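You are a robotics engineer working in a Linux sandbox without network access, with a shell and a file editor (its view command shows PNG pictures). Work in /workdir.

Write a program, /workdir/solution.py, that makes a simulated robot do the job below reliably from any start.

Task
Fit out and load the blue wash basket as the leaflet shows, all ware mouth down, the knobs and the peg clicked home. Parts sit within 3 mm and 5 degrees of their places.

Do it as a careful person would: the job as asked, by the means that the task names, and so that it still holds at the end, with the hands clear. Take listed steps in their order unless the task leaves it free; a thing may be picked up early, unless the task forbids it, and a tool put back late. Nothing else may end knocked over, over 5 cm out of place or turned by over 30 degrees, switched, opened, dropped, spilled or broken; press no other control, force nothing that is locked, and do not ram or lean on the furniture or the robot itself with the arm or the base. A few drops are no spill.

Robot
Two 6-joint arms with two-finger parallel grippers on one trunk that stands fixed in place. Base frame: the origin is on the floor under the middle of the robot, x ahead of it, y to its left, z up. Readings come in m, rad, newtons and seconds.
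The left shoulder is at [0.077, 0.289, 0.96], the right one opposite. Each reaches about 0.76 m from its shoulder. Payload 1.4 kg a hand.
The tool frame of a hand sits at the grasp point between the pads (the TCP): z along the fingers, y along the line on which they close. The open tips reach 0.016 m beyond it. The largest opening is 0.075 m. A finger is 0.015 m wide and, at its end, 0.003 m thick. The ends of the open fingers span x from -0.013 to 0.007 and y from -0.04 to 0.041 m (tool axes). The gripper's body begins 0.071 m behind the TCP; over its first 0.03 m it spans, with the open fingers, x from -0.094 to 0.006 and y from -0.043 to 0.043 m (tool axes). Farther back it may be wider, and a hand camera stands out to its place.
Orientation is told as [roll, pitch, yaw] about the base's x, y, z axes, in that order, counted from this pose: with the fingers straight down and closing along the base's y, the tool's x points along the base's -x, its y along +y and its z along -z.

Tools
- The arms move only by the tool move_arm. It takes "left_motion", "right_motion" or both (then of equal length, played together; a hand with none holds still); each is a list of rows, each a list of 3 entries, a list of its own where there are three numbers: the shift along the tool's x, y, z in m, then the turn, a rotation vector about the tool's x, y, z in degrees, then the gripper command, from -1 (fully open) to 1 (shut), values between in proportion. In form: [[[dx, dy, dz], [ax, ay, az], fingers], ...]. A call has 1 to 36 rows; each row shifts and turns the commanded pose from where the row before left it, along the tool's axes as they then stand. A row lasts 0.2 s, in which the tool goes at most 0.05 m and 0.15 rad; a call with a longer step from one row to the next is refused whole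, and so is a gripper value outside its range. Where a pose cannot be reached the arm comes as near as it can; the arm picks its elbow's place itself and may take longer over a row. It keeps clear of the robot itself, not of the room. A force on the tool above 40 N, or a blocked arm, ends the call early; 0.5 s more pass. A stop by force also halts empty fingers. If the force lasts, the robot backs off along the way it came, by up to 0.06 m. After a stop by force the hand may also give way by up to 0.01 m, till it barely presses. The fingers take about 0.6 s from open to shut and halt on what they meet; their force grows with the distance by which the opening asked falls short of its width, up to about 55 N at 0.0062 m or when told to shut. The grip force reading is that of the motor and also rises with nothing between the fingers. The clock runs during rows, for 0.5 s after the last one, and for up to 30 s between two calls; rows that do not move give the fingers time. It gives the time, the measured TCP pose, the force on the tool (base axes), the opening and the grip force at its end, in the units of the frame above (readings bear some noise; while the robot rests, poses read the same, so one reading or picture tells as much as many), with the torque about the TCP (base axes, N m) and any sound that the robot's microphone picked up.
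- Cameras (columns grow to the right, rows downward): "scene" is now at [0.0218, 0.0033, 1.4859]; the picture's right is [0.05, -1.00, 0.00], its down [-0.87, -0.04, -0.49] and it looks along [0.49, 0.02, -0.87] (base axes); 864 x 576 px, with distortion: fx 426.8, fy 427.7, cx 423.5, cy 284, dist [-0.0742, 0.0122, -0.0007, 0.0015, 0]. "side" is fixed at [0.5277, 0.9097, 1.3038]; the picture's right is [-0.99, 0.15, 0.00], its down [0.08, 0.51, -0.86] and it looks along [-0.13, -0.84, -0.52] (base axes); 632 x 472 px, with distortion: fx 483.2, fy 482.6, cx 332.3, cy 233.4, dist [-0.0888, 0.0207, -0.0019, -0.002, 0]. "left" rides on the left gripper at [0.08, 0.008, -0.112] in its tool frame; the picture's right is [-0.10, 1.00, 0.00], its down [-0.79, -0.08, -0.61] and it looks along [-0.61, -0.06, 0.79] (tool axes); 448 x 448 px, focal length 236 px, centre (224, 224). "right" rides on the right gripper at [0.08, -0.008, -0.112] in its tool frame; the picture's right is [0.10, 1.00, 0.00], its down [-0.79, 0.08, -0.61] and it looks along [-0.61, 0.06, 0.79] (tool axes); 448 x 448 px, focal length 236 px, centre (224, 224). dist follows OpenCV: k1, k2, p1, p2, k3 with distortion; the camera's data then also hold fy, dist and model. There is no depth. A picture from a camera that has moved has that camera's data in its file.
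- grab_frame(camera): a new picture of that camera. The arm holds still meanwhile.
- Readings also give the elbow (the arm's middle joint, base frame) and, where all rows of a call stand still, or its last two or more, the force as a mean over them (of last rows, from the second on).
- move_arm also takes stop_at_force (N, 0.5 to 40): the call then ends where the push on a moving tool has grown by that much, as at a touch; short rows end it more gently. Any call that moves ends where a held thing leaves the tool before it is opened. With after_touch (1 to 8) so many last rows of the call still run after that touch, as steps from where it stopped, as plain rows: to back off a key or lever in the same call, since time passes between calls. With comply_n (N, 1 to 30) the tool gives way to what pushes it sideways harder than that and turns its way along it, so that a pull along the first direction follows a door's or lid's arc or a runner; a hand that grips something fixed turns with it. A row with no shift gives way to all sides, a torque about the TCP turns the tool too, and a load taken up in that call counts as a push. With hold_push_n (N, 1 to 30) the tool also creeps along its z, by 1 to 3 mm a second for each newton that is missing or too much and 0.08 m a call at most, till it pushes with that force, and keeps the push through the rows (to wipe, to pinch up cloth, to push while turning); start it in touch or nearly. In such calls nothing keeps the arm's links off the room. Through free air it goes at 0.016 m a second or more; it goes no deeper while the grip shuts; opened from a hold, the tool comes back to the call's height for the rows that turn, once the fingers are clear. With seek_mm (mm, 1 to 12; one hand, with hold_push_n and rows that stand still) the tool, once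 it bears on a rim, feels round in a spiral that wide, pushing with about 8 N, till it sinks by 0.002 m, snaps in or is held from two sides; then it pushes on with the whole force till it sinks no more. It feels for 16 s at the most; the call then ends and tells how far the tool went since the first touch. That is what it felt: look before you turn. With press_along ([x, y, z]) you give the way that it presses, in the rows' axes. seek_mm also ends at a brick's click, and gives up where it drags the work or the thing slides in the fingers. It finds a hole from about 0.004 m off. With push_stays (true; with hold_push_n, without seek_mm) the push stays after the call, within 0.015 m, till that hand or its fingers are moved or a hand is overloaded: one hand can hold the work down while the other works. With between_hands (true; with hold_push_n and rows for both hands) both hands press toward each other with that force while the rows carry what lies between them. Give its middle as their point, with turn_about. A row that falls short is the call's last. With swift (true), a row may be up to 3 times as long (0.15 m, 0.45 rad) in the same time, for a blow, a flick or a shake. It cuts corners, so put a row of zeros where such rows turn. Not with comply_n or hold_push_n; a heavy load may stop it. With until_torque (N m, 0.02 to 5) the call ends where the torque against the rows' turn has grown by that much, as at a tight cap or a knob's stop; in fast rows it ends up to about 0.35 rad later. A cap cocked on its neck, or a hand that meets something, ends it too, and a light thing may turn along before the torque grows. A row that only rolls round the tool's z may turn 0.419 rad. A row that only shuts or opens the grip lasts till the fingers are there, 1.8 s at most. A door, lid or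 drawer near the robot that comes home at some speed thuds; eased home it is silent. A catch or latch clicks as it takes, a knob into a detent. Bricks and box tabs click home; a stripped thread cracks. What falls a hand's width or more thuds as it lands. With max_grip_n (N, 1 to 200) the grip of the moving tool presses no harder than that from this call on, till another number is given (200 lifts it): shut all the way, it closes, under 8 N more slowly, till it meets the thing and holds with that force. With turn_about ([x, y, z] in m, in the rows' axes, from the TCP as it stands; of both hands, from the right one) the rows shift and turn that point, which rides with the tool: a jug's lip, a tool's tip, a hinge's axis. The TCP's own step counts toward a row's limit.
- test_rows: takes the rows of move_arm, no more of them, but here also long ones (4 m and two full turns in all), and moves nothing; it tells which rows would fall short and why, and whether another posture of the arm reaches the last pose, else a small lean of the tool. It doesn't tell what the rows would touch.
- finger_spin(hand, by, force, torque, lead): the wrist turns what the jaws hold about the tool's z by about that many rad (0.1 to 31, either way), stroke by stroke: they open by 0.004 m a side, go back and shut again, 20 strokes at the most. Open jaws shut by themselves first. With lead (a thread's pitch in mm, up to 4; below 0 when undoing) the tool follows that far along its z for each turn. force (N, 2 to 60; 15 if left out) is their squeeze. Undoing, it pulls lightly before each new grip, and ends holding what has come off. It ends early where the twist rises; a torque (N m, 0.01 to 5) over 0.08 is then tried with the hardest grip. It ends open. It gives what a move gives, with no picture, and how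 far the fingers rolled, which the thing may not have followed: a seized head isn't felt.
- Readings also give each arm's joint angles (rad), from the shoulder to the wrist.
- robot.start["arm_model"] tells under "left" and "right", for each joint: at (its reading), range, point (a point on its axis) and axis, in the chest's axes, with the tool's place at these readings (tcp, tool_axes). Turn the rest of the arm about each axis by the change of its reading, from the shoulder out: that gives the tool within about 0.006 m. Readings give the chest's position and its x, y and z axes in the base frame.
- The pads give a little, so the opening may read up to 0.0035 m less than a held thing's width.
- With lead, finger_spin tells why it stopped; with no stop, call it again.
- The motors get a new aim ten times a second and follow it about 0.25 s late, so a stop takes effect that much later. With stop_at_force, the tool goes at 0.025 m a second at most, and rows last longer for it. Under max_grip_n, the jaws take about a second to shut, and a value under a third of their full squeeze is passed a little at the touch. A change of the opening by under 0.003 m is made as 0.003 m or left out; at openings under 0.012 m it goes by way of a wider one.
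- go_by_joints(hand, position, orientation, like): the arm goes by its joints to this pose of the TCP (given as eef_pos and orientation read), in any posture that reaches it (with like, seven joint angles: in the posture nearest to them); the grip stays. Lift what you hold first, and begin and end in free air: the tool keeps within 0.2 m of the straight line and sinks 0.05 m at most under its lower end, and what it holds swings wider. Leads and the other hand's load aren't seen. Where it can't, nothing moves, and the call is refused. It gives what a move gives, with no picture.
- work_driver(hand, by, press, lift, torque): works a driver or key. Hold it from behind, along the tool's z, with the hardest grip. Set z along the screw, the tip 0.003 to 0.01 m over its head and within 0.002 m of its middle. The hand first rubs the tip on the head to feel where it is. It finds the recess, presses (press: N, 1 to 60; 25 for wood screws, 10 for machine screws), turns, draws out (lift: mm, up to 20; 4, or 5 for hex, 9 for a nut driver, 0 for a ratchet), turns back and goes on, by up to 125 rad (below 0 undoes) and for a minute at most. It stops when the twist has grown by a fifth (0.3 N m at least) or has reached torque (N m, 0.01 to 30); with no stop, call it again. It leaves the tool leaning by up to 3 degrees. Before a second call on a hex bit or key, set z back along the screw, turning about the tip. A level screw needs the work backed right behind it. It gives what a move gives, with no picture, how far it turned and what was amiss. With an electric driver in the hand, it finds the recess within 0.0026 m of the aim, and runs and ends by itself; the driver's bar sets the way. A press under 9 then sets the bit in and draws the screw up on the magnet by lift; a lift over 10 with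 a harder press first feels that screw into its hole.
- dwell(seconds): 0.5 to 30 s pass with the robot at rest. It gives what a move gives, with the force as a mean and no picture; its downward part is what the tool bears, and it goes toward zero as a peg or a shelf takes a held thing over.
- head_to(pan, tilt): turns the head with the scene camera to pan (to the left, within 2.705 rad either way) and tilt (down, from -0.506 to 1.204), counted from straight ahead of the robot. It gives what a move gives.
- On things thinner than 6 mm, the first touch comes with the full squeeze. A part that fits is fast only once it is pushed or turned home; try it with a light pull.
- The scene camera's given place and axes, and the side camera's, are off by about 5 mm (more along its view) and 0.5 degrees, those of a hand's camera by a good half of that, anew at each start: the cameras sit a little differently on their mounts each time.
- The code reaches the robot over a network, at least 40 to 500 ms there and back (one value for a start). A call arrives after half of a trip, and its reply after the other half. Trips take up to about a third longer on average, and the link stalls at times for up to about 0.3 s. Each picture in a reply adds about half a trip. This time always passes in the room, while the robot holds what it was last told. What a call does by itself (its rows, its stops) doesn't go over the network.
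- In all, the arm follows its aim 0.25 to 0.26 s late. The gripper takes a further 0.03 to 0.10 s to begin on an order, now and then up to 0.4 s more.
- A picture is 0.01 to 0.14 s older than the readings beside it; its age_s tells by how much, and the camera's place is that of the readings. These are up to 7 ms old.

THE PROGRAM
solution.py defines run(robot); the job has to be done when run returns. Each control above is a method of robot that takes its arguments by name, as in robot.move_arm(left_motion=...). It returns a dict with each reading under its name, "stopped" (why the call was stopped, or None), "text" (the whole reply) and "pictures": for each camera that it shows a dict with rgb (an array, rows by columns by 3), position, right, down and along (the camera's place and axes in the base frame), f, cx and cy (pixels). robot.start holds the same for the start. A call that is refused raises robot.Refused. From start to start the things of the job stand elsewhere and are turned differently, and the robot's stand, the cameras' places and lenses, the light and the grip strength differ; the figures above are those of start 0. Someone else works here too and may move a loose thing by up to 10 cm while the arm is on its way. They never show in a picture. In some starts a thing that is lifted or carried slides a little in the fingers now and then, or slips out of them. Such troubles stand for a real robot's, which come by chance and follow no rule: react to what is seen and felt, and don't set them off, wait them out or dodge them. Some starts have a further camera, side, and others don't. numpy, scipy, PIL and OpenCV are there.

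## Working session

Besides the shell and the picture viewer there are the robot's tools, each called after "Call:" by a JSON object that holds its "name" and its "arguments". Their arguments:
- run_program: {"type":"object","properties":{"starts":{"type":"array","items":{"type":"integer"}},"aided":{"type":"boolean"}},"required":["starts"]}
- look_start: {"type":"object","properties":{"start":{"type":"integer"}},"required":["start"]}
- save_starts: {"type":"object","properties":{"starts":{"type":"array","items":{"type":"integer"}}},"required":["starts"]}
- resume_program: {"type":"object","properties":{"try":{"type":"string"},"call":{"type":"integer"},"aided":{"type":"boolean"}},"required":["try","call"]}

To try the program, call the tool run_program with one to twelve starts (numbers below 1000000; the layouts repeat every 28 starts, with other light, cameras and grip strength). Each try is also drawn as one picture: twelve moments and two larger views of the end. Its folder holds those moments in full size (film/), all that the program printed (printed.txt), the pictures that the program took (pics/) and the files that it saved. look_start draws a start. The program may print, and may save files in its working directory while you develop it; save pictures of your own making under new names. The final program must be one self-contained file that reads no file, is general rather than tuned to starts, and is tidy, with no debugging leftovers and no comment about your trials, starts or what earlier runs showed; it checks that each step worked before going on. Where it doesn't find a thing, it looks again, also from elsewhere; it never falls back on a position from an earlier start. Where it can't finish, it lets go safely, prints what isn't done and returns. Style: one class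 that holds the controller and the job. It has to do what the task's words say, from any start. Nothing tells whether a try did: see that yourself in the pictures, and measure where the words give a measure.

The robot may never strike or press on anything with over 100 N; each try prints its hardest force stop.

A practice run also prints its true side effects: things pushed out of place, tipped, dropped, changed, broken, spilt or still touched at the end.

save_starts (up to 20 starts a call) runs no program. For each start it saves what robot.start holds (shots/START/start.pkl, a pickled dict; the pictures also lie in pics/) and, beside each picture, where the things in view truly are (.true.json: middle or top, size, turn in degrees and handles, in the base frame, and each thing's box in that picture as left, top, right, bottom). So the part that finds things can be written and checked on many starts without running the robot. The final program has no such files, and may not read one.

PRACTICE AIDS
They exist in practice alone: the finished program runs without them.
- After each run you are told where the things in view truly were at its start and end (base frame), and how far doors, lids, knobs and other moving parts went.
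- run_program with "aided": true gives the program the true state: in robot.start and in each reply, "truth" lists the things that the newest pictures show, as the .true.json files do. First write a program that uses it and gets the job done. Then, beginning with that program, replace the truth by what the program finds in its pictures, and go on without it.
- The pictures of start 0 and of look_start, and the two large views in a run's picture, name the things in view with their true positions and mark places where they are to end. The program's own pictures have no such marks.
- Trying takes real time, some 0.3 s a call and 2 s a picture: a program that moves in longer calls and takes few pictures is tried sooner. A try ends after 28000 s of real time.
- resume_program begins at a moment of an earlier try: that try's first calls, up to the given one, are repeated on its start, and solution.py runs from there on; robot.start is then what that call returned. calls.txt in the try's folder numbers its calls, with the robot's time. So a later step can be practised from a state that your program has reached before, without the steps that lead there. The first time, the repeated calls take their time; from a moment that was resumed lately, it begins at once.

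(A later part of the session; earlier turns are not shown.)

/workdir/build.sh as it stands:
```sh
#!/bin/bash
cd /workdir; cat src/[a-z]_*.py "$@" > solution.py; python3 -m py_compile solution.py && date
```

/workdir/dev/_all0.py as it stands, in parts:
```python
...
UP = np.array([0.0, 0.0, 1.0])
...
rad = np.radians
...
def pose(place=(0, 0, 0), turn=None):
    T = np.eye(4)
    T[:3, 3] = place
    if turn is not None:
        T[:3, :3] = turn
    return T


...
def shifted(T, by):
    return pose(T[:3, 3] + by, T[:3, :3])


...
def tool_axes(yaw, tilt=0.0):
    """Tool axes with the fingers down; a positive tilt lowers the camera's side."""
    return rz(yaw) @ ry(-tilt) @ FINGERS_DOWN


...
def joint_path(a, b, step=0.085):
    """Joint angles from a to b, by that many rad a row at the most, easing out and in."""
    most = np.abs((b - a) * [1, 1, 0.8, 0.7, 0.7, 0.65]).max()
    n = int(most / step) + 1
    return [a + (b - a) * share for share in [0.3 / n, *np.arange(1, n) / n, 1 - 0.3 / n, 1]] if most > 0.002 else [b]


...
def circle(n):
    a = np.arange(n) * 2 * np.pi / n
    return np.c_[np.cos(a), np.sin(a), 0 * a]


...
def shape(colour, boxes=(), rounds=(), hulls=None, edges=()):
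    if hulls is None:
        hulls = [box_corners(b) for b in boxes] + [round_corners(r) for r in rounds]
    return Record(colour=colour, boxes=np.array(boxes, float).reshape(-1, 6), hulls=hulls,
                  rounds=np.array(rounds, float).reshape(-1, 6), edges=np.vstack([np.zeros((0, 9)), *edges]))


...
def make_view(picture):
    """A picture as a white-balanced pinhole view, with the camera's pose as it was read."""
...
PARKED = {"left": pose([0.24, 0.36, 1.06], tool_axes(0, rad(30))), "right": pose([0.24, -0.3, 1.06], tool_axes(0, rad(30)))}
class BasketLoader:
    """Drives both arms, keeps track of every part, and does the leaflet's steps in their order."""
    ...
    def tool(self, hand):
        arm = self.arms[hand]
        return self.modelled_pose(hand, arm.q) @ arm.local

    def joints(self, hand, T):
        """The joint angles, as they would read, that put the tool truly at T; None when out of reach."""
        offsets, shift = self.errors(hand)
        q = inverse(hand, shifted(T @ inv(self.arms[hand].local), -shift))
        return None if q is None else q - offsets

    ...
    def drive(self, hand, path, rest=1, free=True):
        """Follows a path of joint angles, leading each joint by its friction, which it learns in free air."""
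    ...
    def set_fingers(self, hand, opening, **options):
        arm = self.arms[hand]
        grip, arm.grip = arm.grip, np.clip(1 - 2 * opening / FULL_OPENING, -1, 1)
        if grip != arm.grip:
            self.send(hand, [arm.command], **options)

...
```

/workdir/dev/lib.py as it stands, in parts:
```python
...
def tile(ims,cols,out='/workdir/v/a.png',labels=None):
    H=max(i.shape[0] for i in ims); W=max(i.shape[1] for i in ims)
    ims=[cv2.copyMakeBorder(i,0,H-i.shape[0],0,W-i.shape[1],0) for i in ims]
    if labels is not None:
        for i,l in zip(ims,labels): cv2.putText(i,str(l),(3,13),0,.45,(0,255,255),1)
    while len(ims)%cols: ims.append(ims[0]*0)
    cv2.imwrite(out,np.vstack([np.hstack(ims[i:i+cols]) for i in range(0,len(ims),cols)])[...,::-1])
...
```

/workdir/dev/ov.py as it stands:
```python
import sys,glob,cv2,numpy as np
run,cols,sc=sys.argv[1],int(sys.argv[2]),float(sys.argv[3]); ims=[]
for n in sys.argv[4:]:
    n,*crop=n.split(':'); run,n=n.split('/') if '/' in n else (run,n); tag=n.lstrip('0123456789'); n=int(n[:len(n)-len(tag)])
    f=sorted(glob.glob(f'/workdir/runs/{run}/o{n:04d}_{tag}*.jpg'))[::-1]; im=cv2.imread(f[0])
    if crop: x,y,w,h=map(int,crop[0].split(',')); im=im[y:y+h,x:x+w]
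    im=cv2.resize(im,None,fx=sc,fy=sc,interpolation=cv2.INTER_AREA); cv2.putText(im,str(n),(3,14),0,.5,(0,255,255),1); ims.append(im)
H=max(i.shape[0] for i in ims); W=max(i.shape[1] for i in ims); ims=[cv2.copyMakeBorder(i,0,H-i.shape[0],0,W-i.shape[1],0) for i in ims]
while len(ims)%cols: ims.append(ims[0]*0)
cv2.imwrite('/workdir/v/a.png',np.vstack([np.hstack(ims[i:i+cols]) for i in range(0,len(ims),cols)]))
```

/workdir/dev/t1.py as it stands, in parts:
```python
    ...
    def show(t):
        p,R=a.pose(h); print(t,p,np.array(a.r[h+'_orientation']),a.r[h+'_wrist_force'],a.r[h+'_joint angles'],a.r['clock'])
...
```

Call:
{"name": "run_program", "arguments": {"starts": [57,58,59,60,64,65]}}

```text
start 57: the program ran to its end; ended at 2012 s after 802 calls; force stops 1, the hardest at 40 N; side effects: wb grid is still touched; picture: runs/014_start57/film.png
truly, at the start (base frame, m): wash basket middle [0.516, -0.012, 0.789], turned 89.0 degrees; lower divider middle [0.366, 0.321, 0.767], turned -92.0 degrees; upper divider middle [0.434, 0.319, 0.767], turned -92.0 degrees; lower divider middle [0.4, 0.32, 0.767], turned -92.0 degrees; upper divider middle [0.468, 0.318, 0.767], turned -92.0 degrees; sauce pot middle [0.535, -0.311, 0.779], turned -92.0 degrees; sauce pot middle [0.454, -0.225, 0.779], turned -92.0 degrees; sauce pot middle [0.615, -0.396, 0.779], turned -92.0 degrees; tasting cup middle [0.449, -0.391, 0.781], turned -92.0 degrees; tasting cup middle [0.62, -0.23, 0.781], turned -92.0 degrees; tasting cup middle [0.452, -0.308, 0.781], turned -92.0 degrees; milk pot middle [0.532, -0.394, 0.779], turned -92.0 degrees; milk pot middle [0.537, -0.228, 0.779], turned -92.0 degrees; milk pot middle [0.618, -0.313, 0.779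], turned -92.0 degrees; hold-down grid middle [0.607, 0.364, 0.761], turned 82.0 degrees; lock knob middle [0.311, -0.197, 0.75], turned -31.0 degrees
truly, at the end (base frame, m): wash basket middle [0.402, 0.053, 0.789], turned -69.0 degrees; lower divider middle [0.442, 0.069, 0.767], turned 112.0 degrees; upper divider middle [0.399, 0.087, 0.767], turned -159.0 degrees; lower divider middle [0.381, 0.045, 0.767], turned 111.0 degrees; upper divider middle [0.423, 0.027, 0.767], turned -159.0 degrees; sauce pot middle [0.535, -0.311, 0.779], turned -92.0 degrees; sauce pot middle [0.452, 0.138, 0.79], turned 21.0 degrees; sauce pot middle [0.615, -0.396, 0.779], turned -92.0 degrees; tasting cup middle [0.447, -0.413, 0.781], turned -98.0 degrees; tasting cup middle [0.62, -0.23, 0.781], turned -92.0 degrees; tasting cup middle [0.452, -0.308, 0.781], turned -92.0 degrees; milk pot middle [0.532, -0.394, 0.779], turned -92.0 degrees; milk pot middle [0.429, -0.107, 0.771], turned -60.0 degrees; milk pot middle [0.618, -0.313, 0.779], turned -92.0 degrees; hold-down grid middle [0.242, 0.359, 1.044], turned 90.0 degrees; lock knob middle [0.311, -0.197, 0.75], turned -31.0 degrees
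Not done: 3 x sauce pot
Not done: 3 x tasting cup
Not done: 3 x milk pot
Not done: 1 x grid
Not done: 2 x knob
cpu 330 calls 802

start 58: the program ran to its end; ended at 676 s after 323 calls; force stops 1, the hardest at 40 N; side effects: wb low0 is still touched; picture: runs/014_start58/film.png
truly, at the start (base frame, m): wash basket middle [0.504, 0.142, 0.789], turned 177.0 degrees; lower divider middle [0.416, 0.485, 0.767], turned -91.0 degrees; upper divider middle [0.484, 0.484, 0.767], turned -91.0 degrees; lower divider middle [0.45, 0.484, 0.767], turned -91.0 degrees; upper divider middle [0.518, 0.483, 0.767], turned -91.0 degrees; sauce pot middle [0.568, -0.16, 0.779], turned -90.0 degrees; sauce pot middle [0.485, -0.077, 0.779], turned -90.0 degrees; sauce pot middle [0.651, -0.243, 0.779], turned -90.0 degrees; tasting cup middle [0.485, -0.243, 0.781], turned -90.0 degrees; tasting cup middle [0.651, -0.077, 0.781], turned -90.0 degrees; tasting cup middle [0.485, -0.16, 0.781], turned -90.0 degrees; milk pot middle [0.568, -0.243, 0.779], turned -90.0 degrees; milk pot middle [0.568, -0.077, 0.779], turned -90.0 degrees; milk pot middle [0.651, -0.16, 0.779], turned -90.0 degrees; hold-down grid middle [0.631, 0.481, 0.761], turned -91.0 degrees; lock knob middle [0.407, -0.021, 0.75], turned -8.0 degrees
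truly, at the end (base frame, m): wash basket middle [0.445, 0.139, 0.789], turned -83.0 degrees; lower divider middle [0.261, 0.368, 1.059], turned -179.0 degrees; upper divider middle [0.483, 0.484, 0.767], turned -91.0 degrees; lower divider middle [0.449, 0.484, 0.767], turned -91.0 degrees; upper divider middle [0.517, 0.483, 0.767], turned -91.0 degrees; sauce pot middle [0.568, -0.16, 0.779], turned -90.0 degrees; sauce pot middle [0.485, -0.077, 0.779], turned -90.0 degrees; sauce pot middle [0.651, -0.243, 0.779], turned -90.0 degrees; tasting cup middle [0.487, -0.215, 0.781], turned -94.0 degrees; tasting cup middle [0.651, -0.077, 0.781], turned -90.0 degrees; tasting cup middle [0.485, -0.16, 0.781], turned -90.0 degrees; milk pot middle [0.568, -0.243, 0.779], turned -90.0 degrees; milk pot middle [0.568, -0.077, 0.779], turned -90.0 degrees; milk pot middle [0.651, -0.16, 0.779], turned -90.0 degrees; hold-down grid middle [0.63, 0.481, 0.761], turned -91.0 degrees; lock knob middle [0.407, -0.021, 0.75], turned -8.0 degrees
Not done: 1 x peg
Not done: 2 x lower divider
Not done: 2 x upper divider
Not done: 3 x sauce pot
Not done: 3 x tasting cup
Not done: 3 x milk pot
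Not done: 1 x grid
Not done: 2 x knob
cpu 100 calls 323

start 59: the program ran to its end; ended at 2898 s after 1614 calls; force stops 0; side effects: wb grid is still touched; picture: runs/014_start59/film.png
truly, at the start (base frame, m): wash basket middle [0.504, 0.067, 0.789], turned 4.0 degrees; lower divider middle [0.45, 0.345, 0.767], turned -90.0 degrees; upper divider middle [0.518, 0.345, 0.767], turned -90.0 degrees; lower divider middle [0.484, 0.345, 0.767], turned -90.0 degrees; upper divider middle [0.552, 0.345, 0.767], turned -90.0 degrees; sauce pot middle [0.623, -0.247, 0.779], turned -90.0 degrees; sauce pot middle [0.54, -0.164, 0.779], turned -90.0 degrees; sauce pot middle [0.706, -0.33, 0.779], turned -90.0 degrees; tasting cup middle [0.54, -0.33, 0.781], turned -90.0 degrees; tasting cup middle [0.706, -0.164, 0.781], turned -90.0 degrees; tasting cup middle [0.54, -0.247, 0.781], turned -90.0 degrees; milk pot middle [0.623, -0.33, 0.779], turned -90.0 degrees; milk pot middle [0.623, -0.164, 0.779], turned -90.0 degrees; milk pot middle [0.706, -0.247, 0.779], turned -90.0 degrees; hold-down grid middle [0.683, 0.424, 0.761], turned -77.0 degrees; lock knob middle [0.453, -0.137, 0.758], turned -14.0 degrees
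truly, at the end (base frame, m): wash basket middle [0.495, 0.02, 0.789], turned -86.0 degrees; lower divider middle [0.537, 0.023, 0.767], turned 94.0 degrees; upper divider middle [0.517, 0.345, 0.767], turned -90.0 degrees; lower divider middle [0.46, 0.018, 0.749], turned 116.0 degrees; upper divider middle [0.551, 0.345, 0.767], turned -90.0 degrees; sauce pot middle [0.565, 0.09, 0.779], turned -58.0 degrees; sauce pot middle [0.569, 0.024, 0.779], turned -84.0 degrees; sauce pot middle [0.573, -0.04, 0.779], turned -58.0 degrees; tasting cup middle [0.503, 0.029, 0.781], turned 8.0 degrees; tasting cup middle [0.517, -0.048, 0.783], turned -77.0 degrees; tasting cup middle [0.5, 0.087, 0.781], turned -55.0 degrees; milk pot middle [0.434, 0.081, 0.782], turned -41.0 degrees; milk pot middle [0.442, 0.016, 0.782], turned 42.0 degrees; milk pot middle [0.706, -0.247, 0.779], turned -90.0 degrees; hold-down grid middle [0.235, 0.364, 1.046], turned -90.0 degrees; lock knob middle [0.453, -0.137, 0.758], turned -14.0 degrees
Not done: 1 x peg
Not done: 1 x lower divider
Not done: 2 x upper divider
Not done: 1 x tasting cup
Not done: 2 x milk pot
Not done: 1 x grid
Not done: 2 x knob
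cpu 387 calls 1614

start 60: the program ran to its end; ended at 943 s after 486 calls; force stops 0; side effects: wb high0 is still touched; picture: runs/014_start60/film.png
truly, at the start (base frame, m): wash basket middle [0.493, 0.07, 0.789], turned -90.0 degrees; lower divider middle [0.349, 0.424, 0.767], turned -93.0 degrees; upper divider middle [0.417, 0.42, 0.767], turned -93.0 degrees; lower divider middle [0.383, 0.422, 0.767], turned -93.0 degrees; upper divider middle [0.451, 0.418, 0.767], turned -93.0 degrees; sauce pot middle [0.518, -0.21, 0.779], turned -90.0 degrees; sauce pot middle [0.435, -0.127, 0.779], turned -90.0 degrees; sauce pot middle [0.601, -0.293, 0.779], turned -90.0 degrees; tasting cup middle [0.435, -0.293, 0.781], turned -90.0 degrees; tasting cup middle [0.601, -0.127, 0.781], turned -90.0 degrees; tasting cup middle [0.435, -0.21, 0.781], turned -90.0 degrees; milk pot middle [0.518, -0.293, 0.779], turned -90.0 degrees; milk pot middle [0.518, -0.127, 0.779], turned -90.0 degrees; milk pot middle [0.601, -0.21, 0.779], turned -90.0 degrees; hold-down grid middle [0.564, 0.411, 0.761], turned -93.0 degrees; lock knob middle [0.33, -0.07, 0.75], turned -86.0 degrees
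truly, at the end (base frame, m): wash basket middle [0.395, 0.063, 0.789], turned -90.0 degrees; lower divider middle [0.438, 0.063, 0.767], turned 90.0 degrees; upper divider middle [0.259, -0.298, 1.049], turned -180.0 degrees; lower divider middle [0.372, 0.063, 0.767], turned 90.0 degrees; upper divider middle [0.451, 0.418, 0.767], turned -93.0 degrees; sauce pot middle [0.518, -0.21, 0.779], turned -90.0 degrees; sauce pot middle [0.435, -0.127, 0.779], turned -90.0 degrees; sauce pot middle [0.601, -0.293, 0.779], turned -90.0 degrees; tasting cup middle [0.435, -0.293, 0.781], turned -90.0 degrees; tasting cup middle [0.601, -0.127, 0.781], turned -90.0 degrees; tasting cup middle [0.435, -0.21, 0.781], turned -90.0 degrees; milk pot middle [0.518, -0.293, 0.779], turned -90.0 degrees; milk pot middle [0.518, -0.127, 0.779], turned -90.0 degrees; milk pot middle [0.601, -0.21, 0.779], turned -90.0 degrees; hold-down grid middle [0.564, 0.411, 0.761], turned -93.0 degrees; lock knob middle [0.33, -0.07, 0.75], turned -86.0 degrees
Not done: 1 x peg
Not done: 2 x upper divider
Not done: 3 x sauce pot
Not done: 3 x tasting cup
Not done: 3 x milk pot
Not done: 1 x grid
Not done: 2 x knob
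cpu 124 calls 486

start 64: the program ran to its end; ended at 973 s after 591 calls; force stops 0; side effects: wb pot0 is still touched; wb pot1 does not stay where it was left; picture: runs/014_start64/film.png
truly, at the start (base frame, m): wash basket middle [0.539, 0.132, 0.789], turned 169.0 degrees; lower divider middle [0.4, 0.445, 0.767], turned -90.0 degrees; upper divider middle [0.468, 0.445, 0.767], turned -90.0 degrees; lower divider middle [0.434, 0.445, 0.767], turned -90.0 degrees; upper divider middle [0.502, 0.445, 0.767], turned -90.0 degrees; sauce pot middle [0.565, -0.162, 0.779], turned -89.0 degrees; sauce pot middle [0.481, -0.08, 0.779], turned -89.0 degrees; sauce pot middle [0.649, -0.244, 0.779], turned -89.0 degrees; tasting cup middle [0.483, -0.246, 0.781], turned -89.0 degrees; tasting cup middle [0.647, -0.078, 0.781], turned -89.0 degrees; tasting cup middle [0.482, -0.163, 0.781], turned -89.0 degrees; milk pot middle [0.566, -0.245, 0.779], turned -89.0 degrees; milk pot middle [0.564, -0.079, 0.779], turned -89.0 degrees; milk pot middle [0.648, -0.161, 0.779], turned -89.0 degrees; hold-down grid middle [0.655, 0.483, 0.761], turned 171.0 degrees; lock knob middle [0.378, -0.053, 0.758], turned -122.0 degrees
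truly, at the end (base frame, m): wash basket middle [0.431, 0.104, 0.789], turned -92.0 degrees; lower divider middle [0.474, 0.102, 0.767], turned 88.0 degrees; upper divider middle [0.443, 0.136, 0.767], turned 178.0 degrees; lower divider middle [0.408, 0.104, 0.767], turned 88.0 degrees; upper divider middle [0.44, 0.07, 0.767], turned 178.0 degrees; sauce pot middle [0.24, -0.301, 1.041], turned -104.0 degrees; sauce pot middle [0.217, -0.3, 1.014], turned 104.0 degrees; sauce pot middle [0.649, -0.244, 0.779], turned -89.0 degrees; tasting cup middle [0.483, -0.246, 0.781], turned -89.0 degrees; tasting cup middle [0.647, -0.078, 0.781], turned -89.0 degrees; tasting cup middle [0.482, -0.163, 0.781], turned -89.0 degrees; milk pot middle [0.566, -0.245, 0.779], turned -89.0 degrees; milk pot middle [0.483, -0.111, 0.779], turned -76.0 degrees; milk pot middle [0.648, -0.161, 0.779], turned -89.0 degrees; hold-down grid middle [0.655, 0.483, 0.761], turned 171.0 degrees; lock knob middle [0.378, -0.053, 0.758], turned -122.0 degrees
Not done: 3 x sauce pot
Not done: 3 x tasting cup
Not done: 3 x milk pot
Not done: 1 x grid
Not done: 2 x knob
cpu 145 calls 591

start 65: the program ran to its end; ended at 403 s after 170 calls; force stops 0; side effects: wb peg is still touched; picture: runs/014_start65/film.png
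truly, at the start (base frame, m): wash basket middle [0.463, 0.037, 0.789], turned -177.0 degrees; lower divider middle [0.413, 0.355, 0.767], turned -91.0 degrees; upper divider middle [0.481, 0.354, 0.767], turned -91.0 degrees; lower divider middle [0.447, 0.355, 0.767], turned -91.0 degrees; upper divider middle [0.515, 0.354, 0.767], turned -91.0 degrees; sauce pot middle [0.568, -0.26, 0.779], turned -90.0 degrees; sauce pot middle [0.485, -0.177, 0.779], turned -90.0 degrees; sauce pot middle [0.651, -0.343, 0.779], turned -90.0 degrees; tasting cup middle [0.485, -0.343, 0.781], turned -90.0 degrees; tasting cup middle [0.651, -0.177, 0.781], turned -90.0 degrees; tasting cup middle [0.485, -0.26, 0.781], turned -90.0 degrees; milk pot middle [0.568, -0.343, 0.779], turned -90.0 degrees; milk pot middle [0.568, -0.177, 0.779], turned -90.0 degrees; milk pot middle [0.651, -0.26, 0.779], turned -90.0 degrees; hold-down grid middle [0.696, 0.368, 0.761], turned 178.0 degrees; lock knob middle [0.41, -0.177, 0.758], turned -90.0 degrees
truly, at the end (base frame, m): wash basket middle [0.439, 0.006, 0.789], turned -89.0 degrees; lower divider middle [0.413, 0.355, 0.767], turned -91.0 degrees; upper divider middle [0.481, 0.354, 0.767], turned -91.0 degrees; lower divider middle [0.447, 0.355, 0.767], turned -91.0 degrees; upper divider middle [0.515, 0.354, 0.767], turned -91.0 degrees; sauce pot middle [0.568, -0.26, 0.779], turned -90.0 degrees; sauce pot middle [0.485, -0.177, 0.779], turned -90.0 degrees; sauce pot middle [0.651, -0.343, 0.779], turned -90.0 degrees; tasting cup middle [0.485, -0.343, 0.781], turned -90.0 degrees; tasting cup middle [0.651, -0.177, 0.781], turned -90.0 degrees; tasting cup middle [0.485, -0.26, 0.781], turned -90.0 degrees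; milk pot middle [0.568, -0.343, 0.779], turned -90.0 degrees; milk pot middle [0.568, -0.177, 0.779], turned -90.0 degrees; milk pot middle [0.651, -0.26, 0.779], turned -90.0 degrees; hold-down grid middle [0.696, 0.368, 0.761], turned 178.0 degrees; lock knob middle [0.41, -0.177, 0.758], turned -90.0 degrees
Not done: 1 x peg
Not done: 2 x lower divider
Not done: 2 x upper divider
Not done: 3 x sauce pot
Not done: 3 x tasting cup
Not done: 3 x milk pot
Not done: 1 x grid
Not done: 2 x knob
cpu 97 calls 170
```

```bash
cd /workdir; cat > dev/show.sh <<'E'
#!/bin/bash
# show.sh run [from to [v]]
f=/workdir/runs/$1/dbg.txt
if [ -n "$4" ]; then awk -F'|' -v a=$2 -v b=$3 '$1>=a && $1<=b' $f | grep -v "${5:-zzzz}" | sed 's/  */ /g; s/\[ /[/g; s/ \]/]/g' | cut -c1-120
else awk -F'|' -v a=${2:-0} -v b=${3:-99999} '$1>=a && $1<=b' $f | grep -v '   g \|   B \|   P \|   W \|   O \|calibr\|survey\|^[0-9|]*    [kgp]\|pick True\|put True' | sed 's/ax\[  0   0 100\]//g; s/  */ /g; s/\[ /[/g; s/ \]/]/g; s/|[0-9]*//; s/ divider//; s/ t[0-9]*$//' | cut -c1-110; fi
E
chmod +x dev/show.sh; for s in 58 60 65; do echo == $s; dev/show.sh 014_start$s 40; done; echo == 64;  dev/show.sh 014_start64 48
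```

```text
== 58
41 examine peg True [413 -218 757] ax[41 -89 18] 
41 PLAN peg [413 -218 757] ax[41 -89 18] right tilt -90 w20 cost 16 -> stage [429 -198 758] ax[0 -100 0]
60 CHECK peg False [-0.1 -0.3 0.] turn 0.0
60 PLAN peg [429 -198 758] ax[0 -100 0] right tilt 60 w20 cost 11 -> place [338 128 796]
77 put False
86 set_aside True
91 examine peg True [429 -202 764] ax[-23 -12 97] 
91 PLAN peg [429 -202 764] ax[-23 -12 97] right tilt 10 w20 cost 3 -> place [336 130 796]
116 STOP stopped in row 7 (right hand): the arm was blocked; the commanded pose is now the measured one
128 STOP stopped in row 7 (right hand): the force on the tool passed its limit at 40 N (the readings are from 
139 STOP stopped in row 7 (right hand): the arm was blocked; the commanded pose is now the measured one
156 STOP stopped in row 7 (right hand): the arm was blocked; the commanded pose is now the measured one
164 CHECK peg False [-3. -4.2 1.9] turn 0.0
164 PLAN peg [336 123 797] left tilt -0 w20 cost 1 -> place [340 120 796]
254 put False
263 SOUND heard: thud
264 set_aside True
270 examine peg False [334 125 792] ax[1 0 100] 
290 search peg False []
290 STEP peg False
290 PLAN lower [421 483 767] left tilt -0 w3 cost 1 -> place [487 134 766]
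313 put False
321 put False
321 set_aside False
321 STEP lower False
== 60
41 examine peg False [345 -263 772] ax[-1 0 100] 
57 search peg True ['[348 -265 759] ax[53 82 23]']
61 examine peg False [348 -265 759] ax[53 82 23] 
78 search peg True ['[347 -265 759] ax[75 66 -4]']
82 examine peg False [347 -265 759] ax[75 66 -4] 
99 search peg True ['[348 -266 759] ax[74 66 9]']
103 examine peg False [348 -266 759] ax[74 66 9] 
120 search peg True ['[346 -257 760] ax[-37 91 20]']
124 examine peg True [346 -266 759] ax[67 69 28] 
124 PLAN peg [346 -266 759] ax[67 69 28] right tilt -0 w35 cost 18 -> stage [379 -158 758] ax[-87 50 0]
141 CHECK peg False [0.8 -0.4 -0.] turn 0.0
147 examine peg False [380 -158 758] ax[-87 50 0] 
150 search peg True ['[385 -158 773] ax[-1 0 100]']
154 examine peg True [384 -163 765] ax[-14 -16 98] 
154 PLAN peg [384 -163 765] ax[-14 -16 98] right tilt -0 w20 cost 1 -> place [293 70 796]
260 put False
267 set_aside True
267 STEP peg False
267 PLAN lower [356 430 767] left tilt -0 w3 cost 1 -> place [441 64 766]
304 CHECK lower True [0. 0.4 1.3] turn 0.7
304 PLAN lower [390 427 767] left tilt -0 w3 cost 1 -> place [376 65 766]
336 CHECK lower True [0.1 -0.5 -0.2] turn 0.8
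336 STEP lower True
336 PLAN upper [425 426 767] left tilt -10 w3 cost 2 -> place [408 97 766]
369 CHECK upper False [0.3 0. 2.7] turn 0.9
369 PLAN upper [407 98 769] ax[0 2 100] left tilt -0 w3 cost 4 -> place [407 99 766]
408 CHECK upper False [0.6 -0. 2.8] turn 1.6
408 PLAN upper [408 97 769] ax[0 3 100] left tilt 10 w3 cost 6 -> place [408 98 766]
441 CHECK upper False [0.7 -0.3 3.2] turn 2.8
441 PLAN upper [409 97 770] ax[-1 5 100] left tilt -10 w3 cost 7 -> place [409 98 766]
468 CHECK upper False [-0.2 0. 2.6] turn 0.9
468 PLAN upper [407 99 769] ax[0 1 100] right tilt 10 w3 cost 7 -> place [407 99 766]
484 put False
484 put False
484 set_aside False
484 STEP upper False
== 65
52 examine peg True [424 -312 759] ax[-92 33 21] 
52 PLAN peg [424 -312 759] ax[-92 33 21] right tilt -60 w20 cost 18 -> stage [375 169 750] ax[-87 -50 0]
55 pick False open 33.3 F 0
60 examine peg True [405 -251 755] ax[38 88 -30] 
60 PLAN peg [405 -251 755] ax[38 88 -30] right tilt 105 w20 cost 22 -> stage [455 -31 758] ax[50 87 0]
81 CHECK peg False [-2.4 0.5 1.7] turn 0.3
81 PLAN peg [454 -28 760] ax[49 87 0] left tilt 64 w20 cost 13 -> place [345 5 796]
165 put False
168 put False
168 put False
168 put False
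168 set_aside False
168 STEP peg False
== 64
67 SOUND heard: snap
73 CHECK peg True [-0.3 0.7 -2.2] turn 0.5
73 STEP peg True
73 PLAN lower [399 448 767] left tilt -0 w3 cost 1 -> place [472 102 766]
107 CHECK lower True [0.1 -1. 1.5] turn 2.9
107 PLAN lower [433 447 767] left tilt -0 w3 cost 1 -> place [408 102 766]
141 CHECK lower True [-0.1 -1.5 1.4] turn 0.9
141 STEP lower True
141 PLAN upper [467 447 767] left tilt -10 w3 cost 2 -> place [441 135 766]
172 CHECK upper False [0. 0. 2.2] turn 0.2
172 PLAN upper [440 135 769] left tilt -0 w3 cost 3 -> place [440 135 766]
200 CHECK upper True [0.1 -0.1 2.2] turn 0.2
200 PLAN upper [501 447 767] left tilt -0 w3 cost 2 -> place [440 71 766]
229 CHECK upper False [1.6 -0. 2.7] turn 1.4
229 PLAN upper [440 69 769] ax[-1 2 100] left tilt -10 w3 cost 4 -> place [440 70 766]
255 CHECK upper False [0.8 -0.1 2.7] turn 0.5
255 PLAN upper [438 70 769] ax[-1 0 100] left tilt 10 w3 cost 5 -> place [438 71 766]
281 CHECK upper False [1.1 -0. 3.5] turn 4.2
281 PLAN upper [440 69 770] ax[-1 7 100] left tilt -0 w3 cost 6 -> place [440 70 766]
305 CHECK upper False [1.5 -0.1 3.6] turn 4.2
305 PLAN upper [438 69 770] ax[-1 7 100] left tilt -10 w3 cost 7 -> place [438 70 766]
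332 CHECK upper False [0.8 -0.1 3.1] turn 1.1
332 PLAN upper [434 70 770] ax[-1 2 100] left tilt 18 w3 cost 8 -> place [434 71 766]
359 CHECK upper False [0.5 -0.1 2.2] turn 0.6
359 PLAN upper [435 71 769] ax[-1 1 100] right tilt 18 w3 cost 8 -> place [435 71 766]
389 CHECK upper True [1. -0. 1.1] turn 0.4
389 STEP upper True
389 PLAN sauce pot [476 -78 779] left tilt 25 w42 cost 3 -> place [504 166 778]
429 CHECK sauce pot False [13.9 -11.1 -0.3] turn 0.2
429 PLAN sauce pot [493 153 778] left tilt 10 w42 cost 2 -> place [504 166 778]
452 put False
460 set_aside True
465 examine sauce pot True [390 275 771] 
465 PLAN sauce pot [390 275 771] left tilt 18 w42 cost 2 -> place [505 167 778]
501 CHECK sauce pot False [11.6 -12.7 -0.3] turn 0.1
501 PLAN sauce pot [492 154 778] left tilt -0 w42 cost 4 -> place [505 166 778]
505 pick False open 56.4 F 0
510 examine sauce pot True [501 167 779] 
510 PLAN sauce pot [501 167 779] left tilt 31 w42 cost 6 -> place [504 166 778]
543 CHECK sauce pot False [13.2 -12.3 -0.3] turn 0.1
543 PLAN sauce pot [492 153 778] left tilt -10 w42 cost 5 -> place [505 166 778]
556 pick False open 30.2 F 0
559 search sauce pot True ['[558 -160 779] ', '[642 -242 779] ', '[335 -24 766] ax[-9 -100 0]']
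563 examine sauce pot True [300 22 764] ax[0 96 29] 
563 PLAN sauce pot [558 -160 779] right tilt 43 w42 cost 5 -> place [505 166 778]
585 put False
589 put False
589 put False
589 put False
589 set_aside False
589 STEP sauce pot False
```

```bash
cd /workdir && dev/show.sh 014_start64 396 429 v '   W \| B l True' ; python3 dev/ov.py 014_start64 3 0.9 400Pl:200,0,500,400 405Pr:200,100,500,400 409Pl:200,0,500,400 429Pl:200,0,500,400 429Pr:200,100,500,400 2>&1 | tail -1; ls runs/014_start64/o04[0-2]* | sed 's/.*\///' | tr '\n' ' '
```

```text
396|616 g True [-0.2 -1.2 -0.9][-0.4 0. -0.2] z87.4 [0.3 0.1 0.5]
397|617 g True [-0.7 0.6 -2.6][0.1 0.1 0.] z85.6 [-0.6 0.7 0.4]
398|618 g True [-1.7 1.8 -0.5][0.1 0. 0.1] z65.7 [-0.3 0. 0.3]
400|622 g True [-2.5 3.5 -5.9][0.8 0.9 0.1] z104.2 [-0.4 0. -0.6]
401|622 P l sauce left True 0.78 n82 s0.6 [-0.5 0.7 0.3][0.2 0.4 0.]
401|622 pick True open 44.0 F 13
403|627 P l sauce left True 0.80 n84 s0.6 [-0.3 0.4 0.2][-0.3 -0.1 0.2]
406|634 P r sauce left True 0.66 n40 s0.2 [-0.5 0.4 -0.3][-0.4 -0.5 -0.]
406|634 P l sauce left True 0.82 n84 s0.4 [0.5 -0.4 1.1][-0.3 -0.5 0.]
406|634 O True [[-5.1, 2.1, 49.1]]
407|636 g True [-4.6 1.5 -6.3][0.5 1.2 0.] z92.8 [-1.5 0.8 -0.3]
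408|637 g True [-0.7 -0.3 -2.6][0. 0.4 -0.2] z96.6 [1. 0. -1.]
409|639 g True [-2.4 0.3 -3.1][0.2 0.5 -0.1] z63.0 [0.1 -0.5 0.2]
410|639 P l sauce left True 0.69 n22 s0.0 [-1.7 1.5 0.][4.7 5.2 -0.]
411|639 P r sauce left True 0.62 n11 s0.2 [0.6 -0.7 0.5][2.7 3. -0.1]
411|639 P l sauce left True 0.76 n25 s-0.0 [-1.5 1.3 -3.8][10.1 10.5 -0.]
411|639 O True [[-14.6, 11.4, 4.8]]
412|643 g True [-0.9 2. -1.][0.7 0.5 0.2] z60.8 [1.6 0.8 -1.4]
413|644 g True [-1.3 2. -1.2][0.4 0.6 0.3] z60.6 [0. 0.8 1.5]
414|645 g True [-0.2 1.2 -1.6][0.1 0.1 0.2] z60.2 [0. 0.8 0.3]
415|646 g True [-2.1 1. -1.5][0.1 0.6 0.1] z60.3 [0.4 1.2 -1.7]
416|648 g True [0.7 -1. -0.7][-0.2 -0.2 -0.2] z55.0 [0. 1.7 1.8]
417|649 g True [-2.6 -0.2 -4.5][0.1 0.9 -0.1] z57.3 [-0.4 1. -0.8]
418|650 g True [-0.6 0.4 -1.][0.2 0.3 -0.1] z60.8 [0.8 1. -0.7]
419|652 g True [-0.7 1.1 -0.5][0.2 0.2 0.] z55.3 [0.5 0.5 1.5]
420|653 g True [-1. -1.4 1.7][-0.3 0.4 -0.3] z63.5 [-0.1 0.1 -1.6]
421|654 g True [-1.9 -0.9 -4.][0. 0.5 -0.3] z57.8 [0.4 -0.9 -0.4]
422|656 g True [-1.5 -0.1 -0.8][0.1 0.3 -0.1] z61.0 [0.1 -0.3 -0.9]
423|656 g True [0.9 1. 1.][-0.1 -0. 0.2] z62.8 [0. 0.2 -1.]
424|658 g True [0.1 0.4 -0.5][0. 0. 0.1] z55.3 [-0.3 0.5 0.3]
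427|662 g True [2. -0.3 3.][-0.1 -0.7 0.] z108.6 [0.4 0.9 -0.8]
427|662 put True
429|662 P r sauce basket True 0.72 n21 s-0.5 [-12.5 -14.6 -0.4][-0.1 0.1 0.6]
429|662 P l sauce basket True 0.51 n25 s-0.0 [0.7 0.6 0.1][-0.1 0. 0.2]
429|662 CHECK sauce pot False [13.9 -11.1 -0.3] turn 0.2
429|662 PLAN sauce pot [493 153 778] ax[0 0 100] left tilt 10 w42 cost 2 -> place [504 166 778] ax[0 0 100] t2
IndexError: list index out of range
o0401_Pl.jpg o0403_Pl.jpg o0406_Pl.jpg o0406_Pr.jpg o0410_Pl.jpg o0411_Pl.jpg o0411_Pr.jpg o0429_Pl.jpg o0429_Pr.jpg 
```

```bash
cd /workdir && python3 dev/ov.py 014_start64 3 0.85 403Pl:220,0,460,420 406Pr:220,150,460,420 410Pl:220,0,460,420 411Pr:220,150,460,420 429Pl:220,0,460,420 429Pr:220,150,460,420
```

```text
(no output)
```

View /workdir/v/a.png

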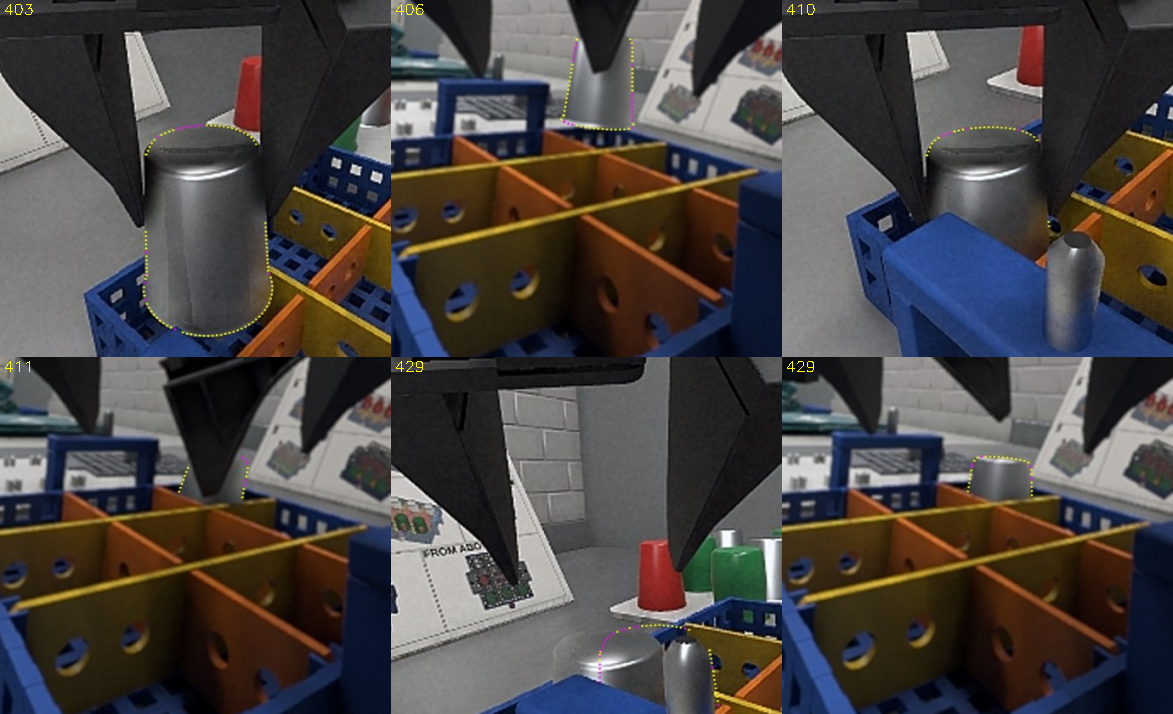

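```bash
cd /workdir && dev/show.sh 014_start58 64 77 v ; echo; dev/show.sh 014_start65 92 112 v ' B \| W '; ls runs/014_start58/o007* runs/014_start65/o010* | sed 's/.*\///' | tr '\n' ' '
```

```text
64|191 P r peg table True 0.51 n39 s-0.4 [-0.8 1.6 -0.2][-0. 0. -0.1]
65|194 g True [0.1 -1.8 1.2][-0.3 0. -0.] z49.1 [-0.3 -0.4 1.1]
66|195 g True [-1.2 -1.2 -0.8][-0. 0.5 -0.] z47.1 [-0.7 -0.1 1.1]
67|196 g True [0.1 -1.1 -0.5][0. 0.1 -0.] z47.4 [0.7 0. -0.1]
68|198 g True [-1.3 0.9 1.1][0.1 -0.2 -0.1] z27.0 [-0.1 -0.7 0.6]
70|202 g True [1.9 -0. -0.5][0. 0.1 0.] z75.6 [0.2 0.3 -0.6]
71|202 P r peg right True 0.75 n41 s-0.4 [0.3 0.1 -2.9][-10.1 0.1 0.]
71|202 pick True open 19.8 F 33
74|212 P r peg right False 0.27 n15 s-0.2 [0. 0. 0.][0. 0. 0.]
74|212 B r True 0.70 0.55 n497 [2. -1.6 -0.6][-0.1 0. -0.]
77|220 W l True 0.50 0.48 n472
77|220 P l peg right True 0.80 n32 s-0.2 [-0. -0.4 -0.8][-18.4 0.1 0.]
77|220 P r peg right False 0.21 n12 s-0.1 [0. 0. 0.][0. 0. 0.]
77|220 O True [[1.4, -9.6, 28.9]]
77|220 put False

92|279 P l peg left False 0.23 n13 s0.0 [0. 0. 0.][0. 0. 0.]
95|288 P r peg left False 0.35 n9 s-0.0 [0. 0. 0.][0. 0. 0.]
95|288 O True [[-1.2, 1.4, 25.8]]
96|290 g True [-0.8 -0.5 -2.5][0.3 0.3 -0.1] z82.2 [-0.4 -0.2 1.5]
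97|290 P l peg left False 0.25 n14 s-0.1 [0. 0. 0.][0. 0. 0.]
98|290 P r peg left False 0.35 n8 s-0.1 [0. 0. 0.][0. 0. 0.]
98|290 O True [[-0.8, -0.2, 19.3]]
99|293 g True [0.4 0.5 -1.3][0.4 0.4 0.1] z80.4 [-0.8 0.1 0.6]
100|295 g True [4.2 -4.5 7.3][-1.1 -1. 0.] z75.1 [0.6 0.8 3.8]
101|295 P l peg left False 0.21 n9 s-0.0 [0. 0. 0.][0. 0. 0.]
102|295 P r peg left False 0.28 n6 s-0.1 [0. 0. 0.][0. 0. 0.]
102|295 O True [[4.8, -5.2, 13.1]]
103|298 g True [1.3 -1.5 0.4][-0.2 -0.3 0.1] z87.1 [0.6 -0.1 -0.6]
104|299 g True [-0.4 -1. -1.2][-0.1 0.1 -0.1] z80.5 [-0.3 0.5 0.]
105|300 g True [-0.2 0.7 -0.4][0.2 0.1 0.1] z81.3 [1.3 -0.3 -0.6]
106|302 g True [0.3 -0.3 0.3][-0.3 -0.3 0.] z82.0 [-0.7 -0.3 0.2]
107|304 g True [3.3 -3.5 7.5][-1.3 -1.2 -0.] z75.2 [-1.7 -0.1 2.8]
108|304 P l peg left False 0.22 n10 s-0.0 [0. 0. 0.][0. 0. 0.]
109|304 P r peg left False 0.32 n6 s-0.1 [0. 0. 0.][0. 0. 0.]
109|304 O True [[4.3, -3.8, 13.2]]
110|307 g True [-1.9 -0. -1.][-0.3 -0.2 0.] z85.7 [0.9 0.4 -0.3]
111|308 g True [-3. 0.1 -2.][0. -0.1 0.] z79.7 [0.2 1. 0.5]
112|310 g True [0.9 -1.2 1.4][-0.1 -0.1 -0.] z83.1 [-0.1 -0.1 -0.7]
o0071_Pr.jpg o0074_Pr.jpg o0077_Pl.jpg o0077_Pr.jpg o0079_Pr.jpg o0101_Bl.jpg o0101_Pl.jpg o0102_Pr.jpg o0108_Bl.jpg o0108_Pl.jpg o0109_Pr.jpg 
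```

```bash
cd /workdir && python3 dev/ov.py 014_start58 3 1.3 64Pr:300,90,300,220 71Pr:300,110,300,220 74Pr:300,110,300,220 77Pl:300,200,300,220 014_start65/97Pl:300,110,300,220 101Pl:300,110,300,220
```

```text
(no output)
```

View /workdir/v/a.png

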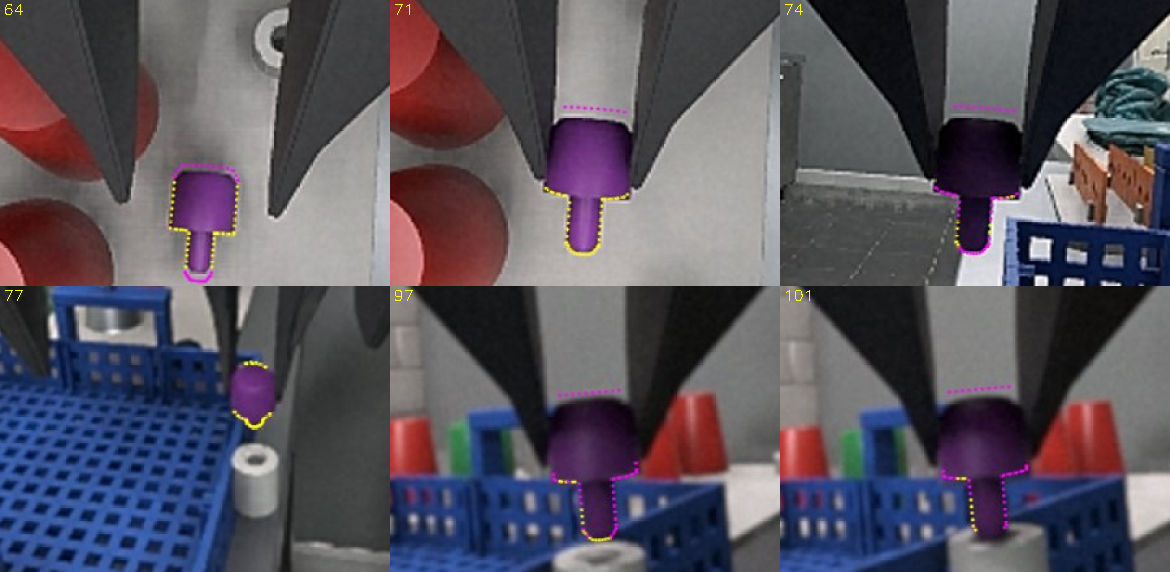

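```bash
cd /workdir && cat > dev/n1.py <<'E'
exec(open('/workdir/dev/lib.py').read())
from scipy.optimize import minimize
def pic(run,n):
    L=pickle.load(open(f'runs/{run}/log.pkl','rb')); p=dict(next(iter(L[n][2]['pictures'].values()))); p['rgb']=cv2.imdecode(p['rgb'],1); return make_view(p)
if __name__=='__main__':
  ims=[]
  for run,n,uv in (('014_start58',64,(221,190)),('014_start58',71,(221,200)),('014_start58',74,(221,200)),('014_start65',101,(221,195))):
    v=pic(run,n); c=v.rgb[uv[1]-36:uv[1]+36,uv[0]-24:uv[0]+26][::-1,::-1]; im=(255*(cv2.resize(c,None,fx=6,fy=6,interpolation=cv2.INTER_CUBIC).clip(0,255)/255)**.6).astype(np.uint8)
    for y in range(0,im.shape[0],30):
        for x in range(0,im.shape[1],30): cv2.circle(im,(x,y),1,(0,255,255),-1)
    ims.append(im)
  tile(ims,4)
E
OMP_NUM_THREADS=1 python3 dev/n1.py
```

```text
(no output)
```

View /workdir/v/a.png

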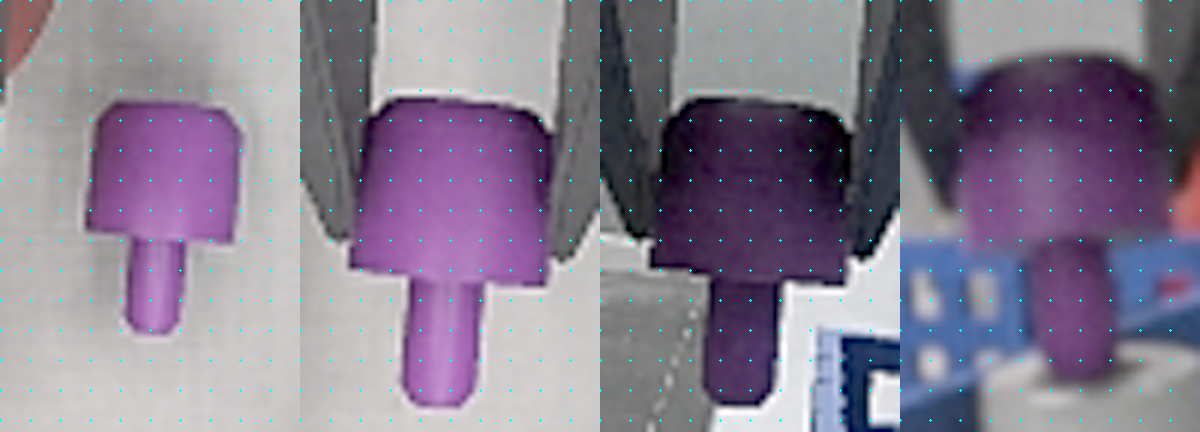

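```bash
cd /workdir && cat > dev/t7.py <<'E'

def run(robot):
    j = BasketLoader(robot); np.set_printoptions(precision=1, suppress=True)
    j.set_fingers('left', .02); j.set_fingers('right', .02)
    for hand, p, yaw, tilt in (('right', [.33, -.05, .93], 70, 60), ('right', [.45, -.1, .93], 20, 0), ('right', [.56, -.05, .93], 25, 40), ('left', [.44, .1, .93], -90, 0), ('left', [.34, .05, .93], -60, 62), ('left', [.5, .1, .93], -20, 20)):
        if hand == 'left': j.drive('right', joint_path(j.arms['right'].q, j.joints('right', PARKED['right'])))
        else: j.drive('left', joint_path(j.arms['left'].q, j.joints('left', PARKED['left'])))
        T = pose(p, tool_axes(rad(yaw), rad(tilt)))
        j.drive(hand, joint_path(j.arms[hand].q, j.joints(hand, shifted(T, .015 * UP))))
        out = []
        for rep in range(2):
            T = shifted(T, [.002, -.001, 0]); c = np.zeros(3)
            for i in range(4):
                j.drive(hand, [j.joints(hand, shifted(T, c + z * UP)) for z in (.009, .009, .006, .003, .001, 0)], free=False)
                e = (j.tool(hand) - T)[:3, 3]; out.append(e * 1e3)
                if i < 3: c -= .75 * e
            j.drive(hand, [j.joints(hand, shifted(T, c + z * UP)) for z in (-.002, -.004, -.005)], free=False)
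            out.append(((j.tool(hand) - T)[:3, 3] + .005 * UP) * 1e3)
            print(hand[0], tilt, *[str(o).replace('  ', ' ') for o in out[-5:]])
E
./build.sh dev/t7.py
```

```text
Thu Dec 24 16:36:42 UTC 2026
```

Call:
{"name": "run_program", "arguments": {"starts": [58]}}

```text
start 58: the program ran to its end; ended at 168 s after 74 calls; force stops 0; side effects: none; picture: runs/015_start58/film.png
truly, at the start (base frame, m): wash basket middle [0.504, 0.142, 0.789], turned 177.0 degrees; lower divider middle [0.416, 0.485, 0.767], turned -91.0 degrees; upper divider middle [0.484, 0.484, 0.767], turned -91.0 degrees; lower divider middle [0.45, 0.484, 0.767], turned -91.0 degrees; upper divider middle [0.518, 0.483, 0.767], turned -91.0 degrees; sauce pot middle [0.568, -0.16, 0.779], turned -90.0 degrees; sauce pot middle [0.485, -0.077, 0.779], turned -90.0 degrees; sauce pot middle [0.651, -0.243, 0.779], turned -90.0 degrees; tasting cup middle [0.485, -0.243, 0.781], turned -90.0 degrees; tasting cup middle [0.651, -0.077, 0.781], turned -90.0 degrees; tasting cup middle [0.485, -0.16, 0.781], turned -90.0 degrees; milk pot middle [0.568, -0.243, 0.779], turned -90.0 degrees; milk pot middle [0.568, -0.077, 0.779], turned -90.0 degrees; milk pot middle [0.651, -0.16, 0.779], turned -90.0 degrees; hold-down grid middle [0.631, 0.481, 0.761], turned -91.0 degrees; lock knob middle [0.407, -0.021, 0.75], turned -8.0 degrees
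truly, at the end (base frame, m): wash basket middle [0.504, 0.142, 0.789], turned 177.0 degrees; lower divider middle [0.416, 0.485, 0.767], turned -91.0 degrees; upper divider middle [0.484, 0.484, 0.767], turned -91.0 degrees; lower divider middle [0.45, 0.484, 0.767], turned -91.0 degrees; upper divider middle [0.518, 0.483, 0.767], turned -91.0 degrees; sauce pot middle [0.568, -0.16, 0.779], turned -90.0 degrees; sauce pot middle [0.485, -0.077, 0.779], turned -90.0 degrees; sauce pot middle [0.651, -0.243, 0.779], turned -90.0 degrees; tasting cup middle [0.485, -0.243, 0.781], turned -90.0 degrees; tasting cup middle [0.651, -0.077, 0.781], turned -90.0 degrees; tasting cup middle [0.485, -0.16, 0.781], turned -90.0 degrees; milk pot middle [0.568, -0.243, 0.779], turned -90.0 degrees; milk pot middle [0.568, -0.077, 0.779], turned -90.0 degrees; milk pot middle [0.651, -0.16, 0.779], turned -90.0 degrees; hold-down grid middle [0.631, 0.481, 0.761], turned -91.0 degrees; lock knob middle [0.407, -0.021, 0.75], turned -8.0 degrees
r 60 [-0.3 -0.6 -2.9] [-0.6 -0.2 -1.5] [ 0.8 -0.4 -0. ] [ 1.2 0.3 -0.3] [-0.4 0.8 1.5]
r 60 [-0.5 -1. -4.3] [ 0.7 1.5 -0.3] [-0.2 -0.2 0.4] [-0.7 -0.7 0.9] [1.1 0.5 0. ]
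r 0 [29. 14.9 -6.6] [-21. -10.  3.4] [ 7.  2.1 -3.3] [1.1 2.9 2.3] [-4.5 -1.1 3.5]
r 0 [34.8 14. -3.7] [-24.6 -9.7  6.5] [10.3 4.3 -1.9] [-14.4 -6.3 -2.5] [-14.  -6.2 -2.6]
r 40 [ 0.9 1.4 -0.3] [-0.1 -0.4 -2. ] [-0.8 -0.2 -3.8] [ 0.3 -1.5 -1.2] [ 0.5 -0.5 0.5]
r 40 [ 0.3 0.2 -2. ] [2.5 1. 1.3] [ -2.  -0.2 -11.4] [-0.6 -1.  3.4] [0.6 0.3 6.7]
l 0 [-1.2 -0.4 -1.6] [-0.7 1.2 -0.1] [0.8 0.3 3.4] [-0.4 0.4 -2.2] [ 0.8 -0.6 0.1]
l 0 [-0.8 0.6 -0.1] [-0.7 0.8 1.2] [ 1.5 -0.1 -0. ] [ 0.4 -1.1 1.3] [ 0.5 -0.8 1.1]
l 62 [-1.3 0.2 -3.8] [ 1.5 1.6 -1.3] [-0.6 0.2 -0.4] [-0.6 -1.1 1.1] [-0.3 -1.6 1.2]
l 62 [-0.7 0.1 -3.9] [ 0.6 -0.5 -1.3] [1.1 0.2 0.5] [-1.8 0.1 -0.1] [-0.9 0.6 2.2]
l 20 [0.3 1.3 2.6] [ 0.4 -0.4 -0.7] [ 0.1 -1.3 -0.1] [-0.2 -0.2 0.7] [-1.3 0.2 -3.1]
l 20 [ 0.3 -0.3 7.8] [ 1.1 -0.1 -1.8] [ 0.1 0.7 -1.7] [-0.9 -0.9 -1.4] [ 0.1 -0.7 -0.9]
```

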